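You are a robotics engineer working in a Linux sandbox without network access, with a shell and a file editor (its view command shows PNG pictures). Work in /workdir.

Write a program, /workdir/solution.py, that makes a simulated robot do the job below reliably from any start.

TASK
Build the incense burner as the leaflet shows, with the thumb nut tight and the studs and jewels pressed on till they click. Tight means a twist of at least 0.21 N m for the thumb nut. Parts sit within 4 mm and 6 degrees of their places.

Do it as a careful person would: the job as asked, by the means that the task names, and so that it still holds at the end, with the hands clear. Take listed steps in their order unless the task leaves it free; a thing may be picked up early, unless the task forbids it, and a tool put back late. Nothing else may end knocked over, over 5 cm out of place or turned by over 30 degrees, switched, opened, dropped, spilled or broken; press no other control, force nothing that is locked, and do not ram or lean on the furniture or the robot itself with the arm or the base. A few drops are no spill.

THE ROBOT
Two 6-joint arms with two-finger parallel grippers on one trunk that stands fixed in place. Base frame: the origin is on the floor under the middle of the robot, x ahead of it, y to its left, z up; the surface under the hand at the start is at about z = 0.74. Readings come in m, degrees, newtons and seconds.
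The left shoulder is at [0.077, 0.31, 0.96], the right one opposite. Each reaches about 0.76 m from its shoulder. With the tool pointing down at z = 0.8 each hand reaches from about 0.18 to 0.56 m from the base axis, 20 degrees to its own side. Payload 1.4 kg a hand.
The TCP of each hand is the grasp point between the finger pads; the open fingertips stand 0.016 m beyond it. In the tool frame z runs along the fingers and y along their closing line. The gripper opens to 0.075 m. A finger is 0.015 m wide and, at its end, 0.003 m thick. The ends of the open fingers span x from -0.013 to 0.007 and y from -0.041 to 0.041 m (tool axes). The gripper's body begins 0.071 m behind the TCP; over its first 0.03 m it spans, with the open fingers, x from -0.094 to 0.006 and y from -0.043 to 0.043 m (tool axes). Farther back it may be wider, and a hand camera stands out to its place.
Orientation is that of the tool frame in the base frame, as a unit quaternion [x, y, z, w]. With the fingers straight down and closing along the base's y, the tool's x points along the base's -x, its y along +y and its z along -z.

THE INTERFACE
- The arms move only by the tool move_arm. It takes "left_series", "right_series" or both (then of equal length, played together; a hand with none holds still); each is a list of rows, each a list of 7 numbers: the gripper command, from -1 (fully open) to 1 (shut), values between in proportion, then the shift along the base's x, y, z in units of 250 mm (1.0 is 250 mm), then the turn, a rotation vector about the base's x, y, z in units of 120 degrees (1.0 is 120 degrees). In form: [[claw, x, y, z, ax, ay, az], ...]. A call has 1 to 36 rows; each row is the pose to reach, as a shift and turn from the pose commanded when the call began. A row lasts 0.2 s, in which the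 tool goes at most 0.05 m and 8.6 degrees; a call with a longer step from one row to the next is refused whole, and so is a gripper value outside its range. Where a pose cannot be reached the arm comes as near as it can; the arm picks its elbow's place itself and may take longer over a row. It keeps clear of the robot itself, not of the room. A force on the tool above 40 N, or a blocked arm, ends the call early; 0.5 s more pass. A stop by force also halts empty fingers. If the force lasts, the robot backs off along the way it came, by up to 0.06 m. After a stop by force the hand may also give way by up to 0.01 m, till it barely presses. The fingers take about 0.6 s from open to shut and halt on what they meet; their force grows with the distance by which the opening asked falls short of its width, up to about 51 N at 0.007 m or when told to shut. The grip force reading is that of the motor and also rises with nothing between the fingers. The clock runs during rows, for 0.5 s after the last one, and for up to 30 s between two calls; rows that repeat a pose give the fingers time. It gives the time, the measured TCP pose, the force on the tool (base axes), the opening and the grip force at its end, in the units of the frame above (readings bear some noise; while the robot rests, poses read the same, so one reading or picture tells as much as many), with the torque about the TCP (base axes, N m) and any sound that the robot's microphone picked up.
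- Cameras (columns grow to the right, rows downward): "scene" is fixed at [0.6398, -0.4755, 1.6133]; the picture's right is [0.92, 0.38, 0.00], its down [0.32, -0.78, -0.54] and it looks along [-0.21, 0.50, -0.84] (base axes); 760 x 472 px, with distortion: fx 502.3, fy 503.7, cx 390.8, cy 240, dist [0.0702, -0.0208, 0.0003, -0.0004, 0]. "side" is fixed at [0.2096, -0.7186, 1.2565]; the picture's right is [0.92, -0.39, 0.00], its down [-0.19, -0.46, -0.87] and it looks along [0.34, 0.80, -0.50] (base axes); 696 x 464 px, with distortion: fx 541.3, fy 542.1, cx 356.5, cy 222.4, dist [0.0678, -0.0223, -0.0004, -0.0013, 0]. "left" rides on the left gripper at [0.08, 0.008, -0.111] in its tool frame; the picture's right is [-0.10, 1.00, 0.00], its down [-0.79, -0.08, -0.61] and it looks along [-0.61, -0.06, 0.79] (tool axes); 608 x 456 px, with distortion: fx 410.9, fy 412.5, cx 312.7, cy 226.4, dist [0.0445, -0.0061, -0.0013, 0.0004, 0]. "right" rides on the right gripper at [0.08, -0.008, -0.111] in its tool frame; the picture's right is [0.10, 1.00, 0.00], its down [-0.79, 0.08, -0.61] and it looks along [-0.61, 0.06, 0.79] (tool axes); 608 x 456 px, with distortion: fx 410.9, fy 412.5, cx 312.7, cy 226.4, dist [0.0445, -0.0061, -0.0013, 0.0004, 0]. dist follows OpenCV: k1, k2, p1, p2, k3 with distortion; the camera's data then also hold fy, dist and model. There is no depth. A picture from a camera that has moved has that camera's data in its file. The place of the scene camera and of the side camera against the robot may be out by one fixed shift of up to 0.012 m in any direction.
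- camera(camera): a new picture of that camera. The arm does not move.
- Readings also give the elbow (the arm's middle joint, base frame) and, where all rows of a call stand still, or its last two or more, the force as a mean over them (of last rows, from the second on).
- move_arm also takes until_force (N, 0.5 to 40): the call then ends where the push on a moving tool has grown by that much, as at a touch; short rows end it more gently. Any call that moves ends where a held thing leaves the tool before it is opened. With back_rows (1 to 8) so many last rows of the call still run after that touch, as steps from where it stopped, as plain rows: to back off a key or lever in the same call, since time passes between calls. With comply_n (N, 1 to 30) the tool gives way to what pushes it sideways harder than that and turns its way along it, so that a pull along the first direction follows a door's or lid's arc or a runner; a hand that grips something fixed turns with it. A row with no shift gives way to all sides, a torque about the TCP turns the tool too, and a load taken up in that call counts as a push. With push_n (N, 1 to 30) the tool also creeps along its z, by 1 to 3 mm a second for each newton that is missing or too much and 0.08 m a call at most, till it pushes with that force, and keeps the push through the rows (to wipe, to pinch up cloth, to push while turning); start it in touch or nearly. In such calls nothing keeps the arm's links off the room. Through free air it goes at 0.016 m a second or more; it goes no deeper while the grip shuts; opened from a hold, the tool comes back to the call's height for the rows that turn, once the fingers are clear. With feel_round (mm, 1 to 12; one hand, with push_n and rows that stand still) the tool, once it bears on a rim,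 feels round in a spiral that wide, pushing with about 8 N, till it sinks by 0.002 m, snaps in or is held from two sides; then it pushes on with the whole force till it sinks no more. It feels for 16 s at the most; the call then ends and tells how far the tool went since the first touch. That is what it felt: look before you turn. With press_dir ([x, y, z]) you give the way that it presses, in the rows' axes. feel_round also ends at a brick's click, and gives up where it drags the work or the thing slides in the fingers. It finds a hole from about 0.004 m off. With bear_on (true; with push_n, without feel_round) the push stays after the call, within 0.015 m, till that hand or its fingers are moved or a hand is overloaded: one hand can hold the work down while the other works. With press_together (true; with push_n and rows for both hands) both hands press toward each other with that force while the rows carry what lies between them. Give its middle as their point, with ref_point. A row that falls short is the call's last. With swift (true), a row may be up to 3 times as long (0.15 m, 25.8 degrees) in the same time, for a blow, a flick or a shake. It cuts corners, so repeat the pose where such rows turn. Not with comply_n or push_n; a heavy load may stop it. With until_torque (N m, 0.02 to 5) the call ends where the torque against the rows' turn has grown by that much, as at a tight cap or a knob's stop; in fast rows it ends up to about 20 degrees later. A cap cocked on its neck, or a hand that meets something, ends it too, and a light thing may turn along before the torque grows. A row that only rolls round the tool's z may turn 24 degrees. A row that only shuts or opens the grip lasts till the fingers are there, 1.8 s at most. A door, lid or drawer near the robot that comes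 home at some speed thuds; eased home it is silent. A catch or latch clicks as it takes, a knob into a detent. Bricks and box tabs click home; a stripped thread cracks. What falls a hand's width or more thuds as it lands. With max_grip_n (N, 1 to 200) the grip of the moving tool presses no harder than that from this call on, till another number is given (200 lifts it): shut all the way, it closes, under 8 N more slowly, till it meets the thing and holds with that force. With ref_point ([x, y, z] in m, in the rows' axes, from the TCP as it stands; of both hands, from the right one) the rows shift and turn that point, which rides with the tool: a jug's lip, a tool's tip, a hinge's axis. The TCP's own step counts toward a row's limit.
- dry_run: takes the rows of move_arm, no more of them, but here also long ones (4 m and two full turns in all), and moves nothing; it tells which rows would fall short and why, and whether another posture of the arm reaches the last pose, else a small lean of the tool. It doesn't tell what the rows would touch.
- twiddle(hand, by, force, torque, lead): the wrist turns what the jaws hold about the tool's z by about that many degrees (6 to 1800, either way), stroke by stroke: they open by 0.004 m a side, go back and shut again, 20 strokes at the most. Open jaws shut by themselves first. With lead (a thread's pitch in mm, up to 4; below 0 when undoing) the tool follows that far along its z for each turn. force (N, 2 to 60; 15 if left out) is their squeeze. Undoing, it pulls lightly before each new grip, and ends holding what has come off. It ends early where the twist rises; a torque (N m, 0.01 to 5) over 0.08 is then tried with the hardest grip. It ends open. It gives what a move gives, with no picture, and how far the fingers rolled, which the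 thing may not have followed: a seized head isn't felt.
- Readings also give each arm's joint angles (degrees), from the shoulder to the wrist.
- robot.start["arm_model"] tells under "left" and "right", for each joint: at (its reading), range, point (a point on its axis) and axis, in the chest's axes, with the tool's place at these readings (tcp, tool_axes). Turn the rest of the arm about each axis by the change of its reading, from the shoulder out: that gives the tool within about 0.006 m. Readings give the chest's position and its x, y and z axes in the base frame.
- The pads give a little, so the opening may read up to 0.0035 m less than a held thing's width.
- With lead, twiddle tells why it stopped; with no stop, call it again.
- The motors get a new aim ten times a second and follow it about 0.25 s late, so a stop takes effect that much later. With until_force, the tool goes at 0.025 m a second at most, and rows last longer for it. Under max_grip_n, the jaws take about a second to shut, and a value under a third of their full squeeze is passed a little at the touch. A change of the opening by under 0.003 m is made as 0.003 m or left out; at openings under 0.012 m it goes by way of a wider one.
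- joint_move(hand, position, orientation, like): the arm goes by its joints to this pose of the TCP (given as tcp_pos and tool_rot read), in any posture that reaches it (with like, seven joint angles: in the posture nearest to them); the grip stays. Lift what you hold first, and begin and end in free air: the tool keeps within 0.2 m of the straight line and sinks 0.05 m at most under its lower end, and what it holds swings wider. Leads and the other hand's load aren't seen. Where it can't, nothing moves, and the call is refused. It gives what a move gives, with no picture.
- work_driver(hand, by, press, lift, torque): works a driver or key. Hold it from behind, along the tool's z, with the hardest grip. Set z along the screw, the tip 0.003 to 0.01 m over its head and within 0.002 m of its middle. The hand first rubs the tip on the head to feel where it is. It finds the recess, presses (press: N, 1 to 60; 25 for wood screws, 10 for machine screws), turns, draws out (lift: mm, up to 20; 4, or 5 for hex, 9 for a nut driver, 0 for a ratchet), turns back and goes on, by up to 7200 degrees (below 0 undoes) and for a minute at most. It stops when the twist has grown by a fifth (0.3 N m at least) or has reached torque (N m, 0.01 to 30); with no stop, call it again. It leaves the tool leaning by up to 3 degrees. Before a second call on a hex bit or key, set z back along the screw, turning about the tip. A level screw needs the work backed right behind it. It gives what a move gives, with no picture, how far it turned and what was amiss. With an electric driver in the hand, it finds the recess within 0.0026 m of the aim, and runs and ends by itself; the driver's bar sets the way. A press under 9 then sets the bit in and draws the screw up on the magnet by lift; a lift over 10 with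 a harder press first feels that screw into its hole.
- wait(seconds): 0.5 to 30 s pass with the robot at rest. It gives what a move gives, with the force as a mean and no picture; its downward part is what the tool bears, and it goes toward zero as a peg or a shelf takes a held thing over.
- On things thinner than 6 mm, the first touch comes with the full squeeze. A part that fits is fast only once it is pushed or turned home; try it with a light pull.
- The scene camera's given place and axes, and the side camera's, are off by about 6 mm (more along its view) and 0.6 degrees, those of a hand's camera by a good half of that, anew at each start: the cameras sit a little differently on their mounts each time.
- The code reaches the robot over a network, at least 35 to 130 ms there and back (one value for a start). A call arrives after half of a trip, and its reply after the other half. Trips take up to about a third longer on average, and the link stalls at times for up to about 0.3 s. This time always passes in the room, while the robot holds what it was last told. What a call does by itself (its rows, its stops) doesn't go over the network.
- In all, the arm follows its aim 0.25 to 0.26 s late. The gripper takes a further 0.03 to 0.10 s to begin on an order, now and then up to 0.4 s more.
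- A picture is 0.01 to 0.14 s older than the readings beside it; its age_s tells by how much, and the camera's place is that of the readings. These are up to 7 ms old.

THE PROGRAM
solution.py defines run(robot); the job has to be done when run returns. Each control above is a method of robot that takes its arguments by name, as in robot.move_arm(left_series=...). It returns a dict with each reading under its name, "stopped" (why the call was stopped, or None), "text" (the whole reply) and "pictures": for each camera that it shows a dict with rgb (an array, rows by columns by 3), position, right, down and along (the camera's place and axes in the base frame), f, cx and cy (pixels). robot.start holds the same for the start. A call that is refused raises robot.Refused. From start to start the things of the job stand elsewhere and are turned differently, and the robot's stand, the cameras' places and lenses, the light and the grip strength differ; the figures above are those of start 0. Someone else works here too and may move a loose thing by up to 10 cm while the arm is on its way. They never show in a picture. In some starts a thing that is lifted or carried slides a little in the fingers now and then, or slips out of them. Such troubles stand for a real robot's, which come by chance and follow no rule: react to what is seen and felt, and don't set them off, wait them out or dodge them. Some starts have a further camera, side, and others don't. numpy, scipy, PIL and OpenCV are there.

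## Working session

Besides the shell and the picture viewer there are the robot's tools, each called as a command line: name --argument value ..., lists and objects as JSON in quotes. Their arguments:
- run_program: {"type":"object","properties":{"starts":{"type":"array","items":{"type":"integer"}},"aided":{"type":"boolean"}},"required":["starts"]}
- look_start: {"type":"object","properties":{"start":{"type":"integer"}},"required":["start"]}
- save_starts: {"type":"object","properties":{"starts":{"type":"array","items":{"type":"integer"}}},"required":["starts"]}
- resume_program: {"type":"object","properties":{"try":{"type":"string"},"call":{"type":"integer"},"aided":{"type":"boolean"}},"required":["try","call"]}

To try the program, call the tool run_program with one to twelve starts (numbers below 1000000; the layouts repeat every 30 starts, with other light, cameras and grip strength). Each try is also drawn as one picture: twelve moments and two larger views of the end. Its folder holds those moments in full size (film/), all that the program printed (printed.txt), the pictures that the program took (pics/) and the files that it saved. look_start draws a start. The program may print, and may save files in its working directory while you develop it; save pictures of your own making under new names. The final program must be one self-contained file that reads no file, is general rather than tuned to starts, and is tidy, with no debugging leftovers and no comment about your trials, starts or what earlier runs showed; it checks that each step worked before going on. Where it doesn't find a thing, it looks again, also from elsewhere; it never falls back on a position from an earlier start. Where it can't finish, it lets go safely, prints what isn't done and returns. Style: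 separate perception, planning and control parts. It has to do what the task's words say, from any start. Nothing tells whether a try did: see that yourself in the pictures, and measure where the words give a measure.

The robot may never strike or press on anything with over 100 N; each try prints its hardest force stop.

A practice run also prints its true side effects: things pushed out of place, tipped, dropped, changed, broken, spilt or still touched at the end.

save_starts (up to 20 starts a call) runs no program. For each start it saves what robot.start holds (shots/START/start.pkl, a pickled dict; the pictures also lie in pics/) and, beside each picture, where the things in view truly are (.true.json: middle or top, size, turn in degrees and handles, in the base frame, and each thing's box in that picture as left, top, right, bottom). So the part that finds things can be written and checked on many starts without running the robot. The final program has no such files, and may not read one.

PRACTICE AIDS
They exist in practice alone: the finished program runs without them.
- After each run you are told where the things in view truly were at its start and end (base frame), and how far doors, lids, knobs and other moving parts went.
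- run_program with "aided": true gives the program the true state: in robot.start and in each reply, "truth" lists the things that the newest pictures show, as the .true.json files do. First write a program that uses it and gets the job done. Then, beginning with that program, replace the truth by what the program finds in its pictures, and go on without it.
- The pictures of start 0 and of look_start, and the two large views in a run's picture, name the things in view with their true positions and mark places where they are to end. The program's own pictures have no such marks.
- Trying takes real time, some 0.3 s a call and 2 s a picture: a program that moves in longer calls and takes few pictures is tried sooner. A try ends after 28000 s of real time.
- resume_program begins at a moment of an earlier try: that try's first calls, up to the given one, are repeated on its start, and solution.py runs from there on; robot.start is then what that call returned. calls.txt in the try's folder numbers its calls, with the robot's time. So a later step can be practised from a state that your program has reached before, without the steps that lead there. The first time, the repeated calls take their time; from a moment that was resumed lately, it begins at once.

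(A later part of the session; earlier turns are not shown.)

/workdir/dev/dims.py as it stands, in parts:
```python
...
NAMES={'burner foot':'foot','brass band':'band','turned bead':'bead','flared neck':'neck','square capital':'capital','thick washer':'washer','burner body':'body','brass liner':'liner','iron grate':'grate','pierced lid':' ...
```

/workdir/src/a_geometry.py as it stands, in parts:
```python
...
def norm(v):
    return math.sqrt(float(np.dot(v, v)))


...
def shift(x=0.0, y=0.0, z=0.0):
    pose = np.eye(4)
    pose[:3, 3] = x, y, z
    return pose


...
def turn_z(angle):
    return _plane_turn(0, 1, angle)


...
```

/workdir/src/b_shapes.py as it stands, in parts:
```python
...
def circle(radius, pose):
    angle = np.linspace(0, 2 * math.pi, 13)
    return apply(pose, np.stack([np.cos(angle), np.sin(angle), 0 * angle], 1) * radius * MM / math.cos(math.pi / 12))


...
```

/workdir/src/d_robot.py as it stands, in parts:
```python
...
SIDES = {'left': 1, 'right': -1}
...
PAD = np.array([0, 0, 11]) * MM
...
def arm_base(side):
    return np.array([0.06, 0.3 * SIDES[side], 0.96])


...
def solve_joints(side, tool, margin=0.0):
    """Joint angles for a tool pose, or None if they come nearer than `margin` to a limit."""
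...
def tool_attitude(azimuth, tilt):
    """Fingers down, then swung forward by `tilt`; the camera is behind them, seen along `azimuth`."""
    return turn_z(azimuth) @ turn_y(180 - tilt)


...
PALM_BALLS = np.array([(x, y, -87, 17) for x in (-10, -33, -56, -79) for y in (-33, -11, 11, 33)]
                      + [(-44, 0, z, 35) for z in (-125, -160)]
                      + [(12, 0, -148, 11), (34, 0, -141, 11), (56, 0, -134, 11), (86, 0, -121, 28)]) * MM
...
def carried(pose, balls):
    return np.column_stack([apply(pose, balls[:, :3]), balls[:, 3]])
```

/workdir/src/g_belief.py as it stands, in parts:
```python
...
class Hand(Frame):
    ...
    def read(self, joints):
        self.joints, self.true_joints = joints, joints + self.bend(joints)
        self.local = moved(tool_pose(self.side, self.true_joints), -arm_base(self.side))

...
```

```bash
cd /workdir && grep -h "##" runs/012*/log.txt | tr -s ' ' | cut -c1-140 | head -16; cat dev/t8.py; ls dev/*.pkl; python - <<'E'
import json,cv2,numpy as np,glob
ims=[]
for s in range(30):
    f=glob.glob(f'/workdir/shots/{s}/pics/*scene*.true.json')[0];T=json.load(open(f))
    if isinstance(T,dict): T=T.get('things',T)
    im=np.full((190,300,3),255,np.uint8)
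    P=lambda x,y:(int(160-y*250),int(200-x*250))
    for t in T:
        c=t['centre'];sz=t['size']
        if sz[0]>.3 or sz[1]>.3: continue
        b=cv2.boxPoints(((c[0],c[1]),(sz[0],sz[1]),t['yaw']))
        col=(0,0,255) if 'jewel' in t['name'] else (0,160,200) if 'stud' in t['name'] else (200,0,0) if max(sz[:2])>.15 else (0,0,0)
        cv2.polylines(im,[np.array([P(*p) for p in b])],True,col,1)
    for y in(-.3,.3): cv2.circle(im,P(.06,y),4,(0,160,0),-1);cv2.circle(im,P(.06,y),int(.44*250),(160,220,160),1)
    cv2.putText(im,str(s),(2,14),0,.5,(0,0,0));cv2.rectangle(im,(0,0),(299,189),(0,0,0));ims.append(im)
cv2.imwrite('/workdir/dev/v.png',np.vstack([np.hstack(ims[i:i+5]) for i in range(0,30,5)]))
E
```

```text
[124] ## peck [ 0.6 -0.5 13.7] [ 3.5 -1.2 5.5] seen [ 3.7 -1.7 6.2] [-0.6, -0.6, 3.7]
[133] ## rosette [ 0.2 0.7 12. ] [ 1.2 -1.7 4.3] seen [ 1.8 -1.1 5.1] [-1.3, -1.8, 3.1]
[142] ## feel [-0.7 0.1 11.7] [ 0.9 -2.7 7.3] seen [ 0.9 -2.6 7.3] [-0.6, -0.7, 10.4]
[157] ## peck [-0.3 -0.3 12.7] [-0.1 -0.4 7.6] seen [-0.1 -0.4 7.6] [1.0, -1.2, 7.5]
[168] ## rosette [ 0.7 -0.6 14.6] [ 0.6 -0.6 4.5] seen [ 1.2 -0.6 5.3] [0.1, -0.4, 5.4]
[179] ## feel [ 0.6 -0.4 13. ] [ 2.5 -1.4 1.6] seen [ 2.4 -0.7 1.9] [-3.9, -7.5, 8.7]
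[192] ## peck [ 0.3 -0.2 13.3] [ 2.6 -2.2 3.3] seen [ 2.3 -0.8 1.6] [0.7, 1.8, 2.6]
[203] ## rosette [ 0.8 0.4 13.2] [1.5 1.3 2.1] seen [ 2.2 -0.8 1.8] [2.1, 4.9, 0.9]
[212] ## feel [ 0.3 -0.4 13.8] [ 2.7 -2.4 -0.5] seen [ 2.3 -0.8 0.5] [-1.4, -1.9, 9.1]
[227] ## peck [ 0.1 0.3 12. ] [1. 0.7 1.8] seen [ 2.1 -0.8 0.8] [-0.5, -0.5, 2.2]
[238] ## rosette [ 0.2 -0.4 14.4] [ 2.8 -0.7 0.7] seen [ 2.2 -0.8 0.9] [0.1, -0.5, 2.4]
[245] ## feel [ 0.2 -0.3 14. ] [ 6.5 -3.7 0.4] seen [ 2.1 -0.9 -0.1] [0.0, 1.4, -0.6]
[258] ## peck [ 0.3 -0.5 12.3] [1.9 0.2 0.1] seen [ 2.1 -0.9 0.1] [0.5, -0.3, 1.3]
[269] ## rosette [-0.2 0.8 10.4] [ 0.1 -0.4 -0.1] seen [ 2. -0.7 0.5] [0.1, 0.2, 1.9]
[280] ## feel [ 0.9 -0.4 14.4] [ 6.1 -3.2 -1.5] seen [ 1.9 -0.8 -0.6] [-1.7, -4.8, 6.2]
exec(open('dev/load.py').read())
STEPS=([('stud','foot',q@STUD_SEAT,25) for q in QUARTERS]+[('jewel','foot',q@JEWEL_SEAT,22) for q in QUARTERS]
 +[(n,'foot',at_mm(0,0,h),178-h) for n,h in (('band',44),('bead',54),('band',86),('neck',96),('capital',120),('washer',146),('nut',152),('body',130))]
 +[('liner','body',at_mm(0,0,54.6),58),('grate','liner',at_mm(0,0,1.5),55),('lid','liner',at_mm(0,0,28.4),30)])
def tl(g): return round(math.degrees(math.atan2(g.tool[:3,0]@g.away,-g.tool[:3,2]@g.away))*-1)
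def show(o): return '%s%.1f/%s%d'%('P' if o.passes else '',o.cost,o.side[0],tl(o.grasp)) if o else '--'
for run in RUNS6[int(sys.argv[1])::2]:
    w=pickle.load(open(f'dev/world_{run}.pkl','rb'));r=Room(w);P=Planner(w,r);t0=time.time()
    for t in w.things: t.shape=SHAPES[t.name]
    for h in SIDES: w.read_arm(h,PARKED,.03)
    foot=w.named('foot')[0];s=P.site(foot);out=[run,s.pose[:2,3],'%.1f'%s.cost]
    for t in s.in_the_way:
        pk=P.picks(t);o=cheapest(P.carry(pk,st) for st in P.table_seats(t,P.free_spots(t,[cheapest(pk).side],[Thing(foot.shape,s.pose)],3)))
        out+=['clear',t.name,show(o),o.seat.pose[:2,3]];t.local=o.seat.pose
    out+=['foot',show(P.carry(P.picks(foot),Seat('foot',None,s.pose,HOVER)))];foot.local=s.pose
    for n,b,L,rise in STEPS:
        T=[t for t in w.named(n) if t.parent is None]
        if not T or not w.named(b): out+=[n,'none'];continue
        seat=Seat(n,w.named(b)[0],L,rise*MM);t=T[0];pk=P.picks(t);o=P.straight(pk,seat);out+=['|',n,show(o)]
        if o.cost>8: out+=['pick',show(cheapest(pk)),'relay',show(P.relay(t,pk,seat))]
        t.parent,t.local=seat.base,L
    print(*out,'%.0fs'%(time.time()-t0),flush=True)
dev/campose.pkl
dev/col.pkl
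dev/errdata.pkl
dev/footviews.pkl
dev/mounts.pkl
dev/world_006_start0.pkl
dev/world_006_start1.pkl
dev/world_006_start17.pkl
dev/world_006_start21.pkl
dev/world_006_start3.pkl
dev/world_006_start44.pkl
dev/world_006_start7.pkl
dev/world_006_start9.pkl
```

View /workdir/dev/v.png

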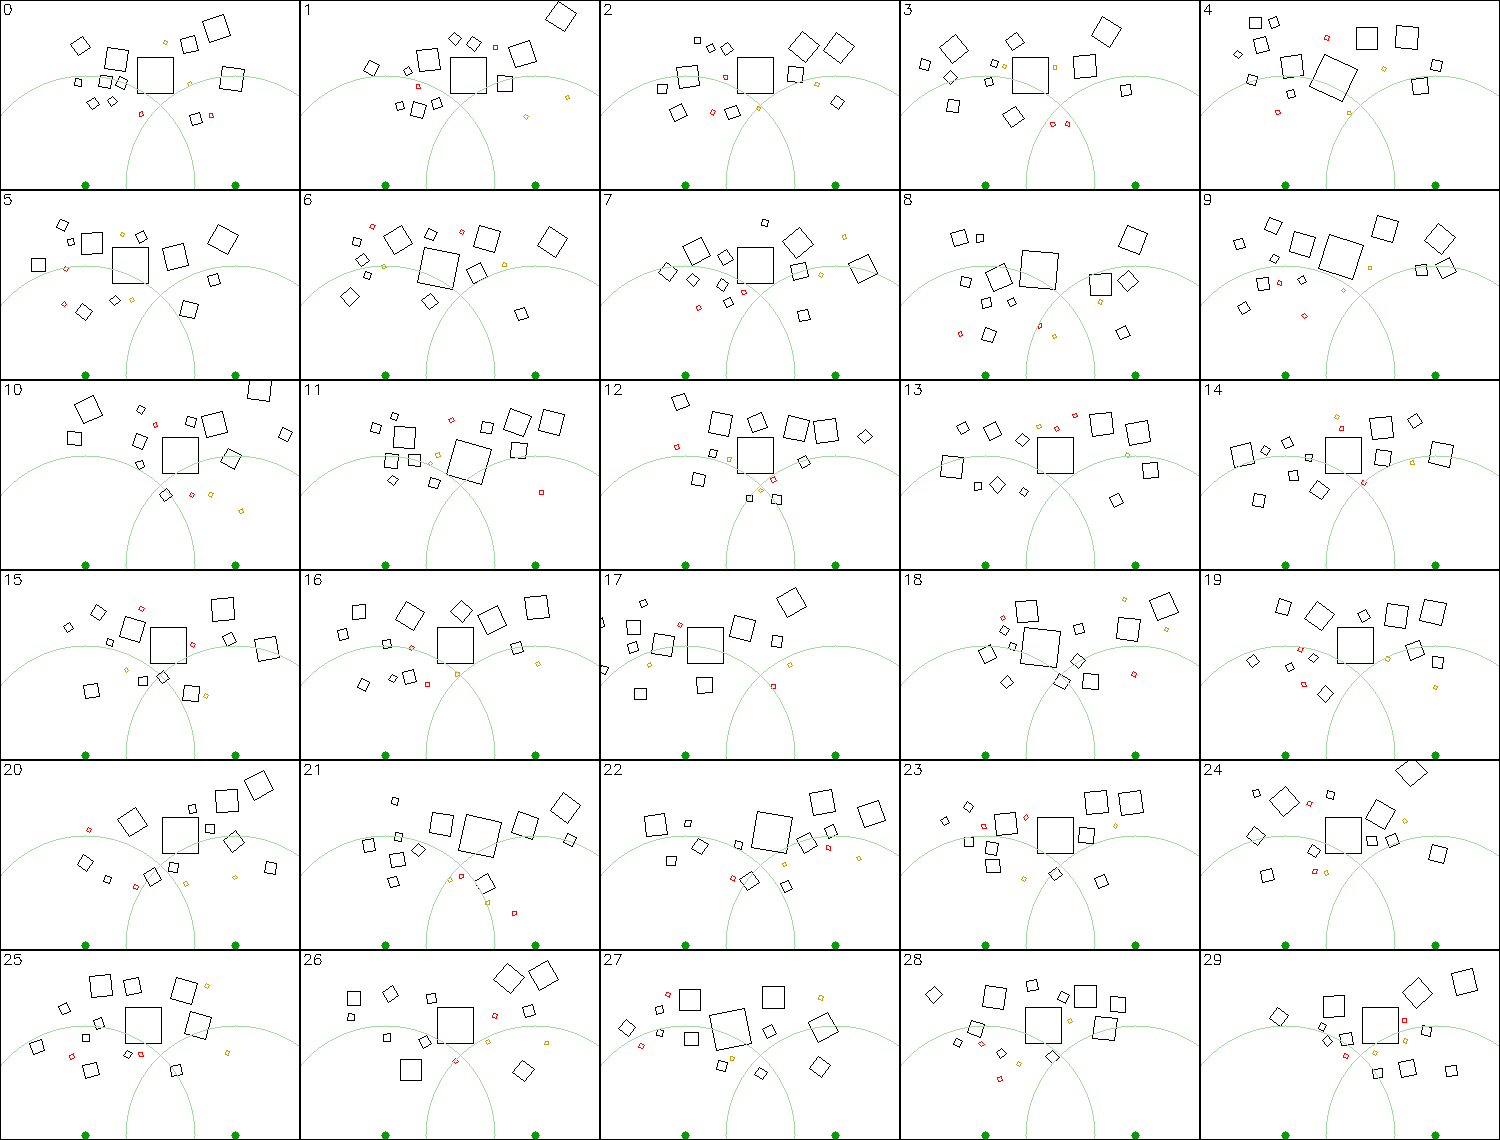

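```bash
cd /workdir && cat > dev/t10.py <<'E'
exec(open('/workdir/dev/load.py').read())
import json,collections
R=collections.defaultdict(list)
for s in range(30):
    seen={}
    for f in glob.glob(f'/workdir/shots/{s}/pics/*.true.json'):
        T=json.load(open(f));T=T.get('things',T) if isinstance(T,dict) else T
        for t in T: seen[t['name'],round(t['centre'][0],2),round(t['centre'][1],2)]=t
    for t in seen.values():
        if t['name'] in NAMES:
            r=min(norm((np.array(t['centre'])-arm_base(h))[:2]) for h in SIDES);R[NAMES[t['name']]].append((round(r,3),s))
for n,v in R.items(): print(n,len(v),sorted(v)[::-1][:5],'min',min(v))
for tilt in range(0,75,10):
    for roll in (0,90):
        best=0
        for r in np.arange(.3,.8,.005):
            T=shift(.06+r,.3,.755)@tool_attitude(0,tilt)@turn_z(roll)@shift(*-PAD)
            if solve_joints('left',T,3) is not None: best=r
        B=carried(T,PALM_BALLS)
        print(tilt,roll,'%.3f'%best,'palm above table %.0f'%((B[:,2]-B[:,3]).min()*1e3-740),end=' | ')
    print()
E
python dev/t10.py
```

```text
foot 30 [(0.523, 26), (0.523, 23), (0.523, 19), (0.523, 16), (0.523, 13)] min (0.448, 17)
band 60 [(0.652, 4), (0.649, 1), (0.632, 17), (0.625, 19), (0.62, 28)] min (0.254, 21)
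bead 30 [(0.658, 4), (0.597, 28), (0.571, 15), (0.564, 26), (0.54, 10)] min (0.16, 8)
neck 30 [(0.653, 12), (0.598, 9), (0.591, 19), (0.586, 3), (0.581, 16)] min (0.257, 15)
capital 30 [(0.621, 10), (0.599, 25), (0.599, 18), (0.583, 12), (0.574, 24)] min (0.28, 26)
washer 30 [(0.669, 7), (0.66, 10), (0.629, 17), (0.617, 24), (0.595, 11)] min (0.276, 20)
body 30 [(0.645, 4), (0.635, 26), (0.616, 9), (0.612, 25), (0.603, 27)] min (0.386, 8)
liner 30 [(0.711, 10), (0.701, 24), (0.682, 1), (0.646, 20), (0.638, 26)] min (0.434, 27)
grate 30 [(0.627, 28), (0.616, 1), (0.582, 14), (0.582, 11), (0.558, 10)] min (0.176, 8)
lid 30 [(0.645, 16), (0.638, 12), (0.624, 25), (0.59, 0), (0.526, 28)] min (0.261, 26)
nut 30 [(0.627, 24), (0.57, 20), (0.558, 2), (0.556, 23), (0.547, 8)] min (0.316, 13)
stud 60 [(0.633, 0), (0.628, 14), (0.623, 18), (0.606, 25), (0.595, 13)] min (0.216, 10)
jewel 60 [(0.645, 13), (0.642, 6), (0.638, 11), (0.628, 10), (0.625, 15)] min (0.152, 21)
0 0 0.485 palm above table 96 | 0 90 0.525 palm above table 96 | 
10 0 0.530 palm above table 96 | 10 90 0.570 palm above table 89 | 
20 0 0.575 palm above table 82 | 20 90 0.615 palm above table 79 | 
30 0 0.620 palm above table 58 | 30 90 0.655 palm above table 66 | 
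40 0 0.660 palm above table 33 | 40 90 0.690 palm above table 52 | 
50 0 0.695 palm above table 6 | 50 90 0.720 palm above table 36 | 
60 0 0.725 palm above table -21 | 60 90 0.740 palm above table 18 | 
70 0 0.745 palm above table -49 | 70 90 0.750 palm above table 1 | 
```

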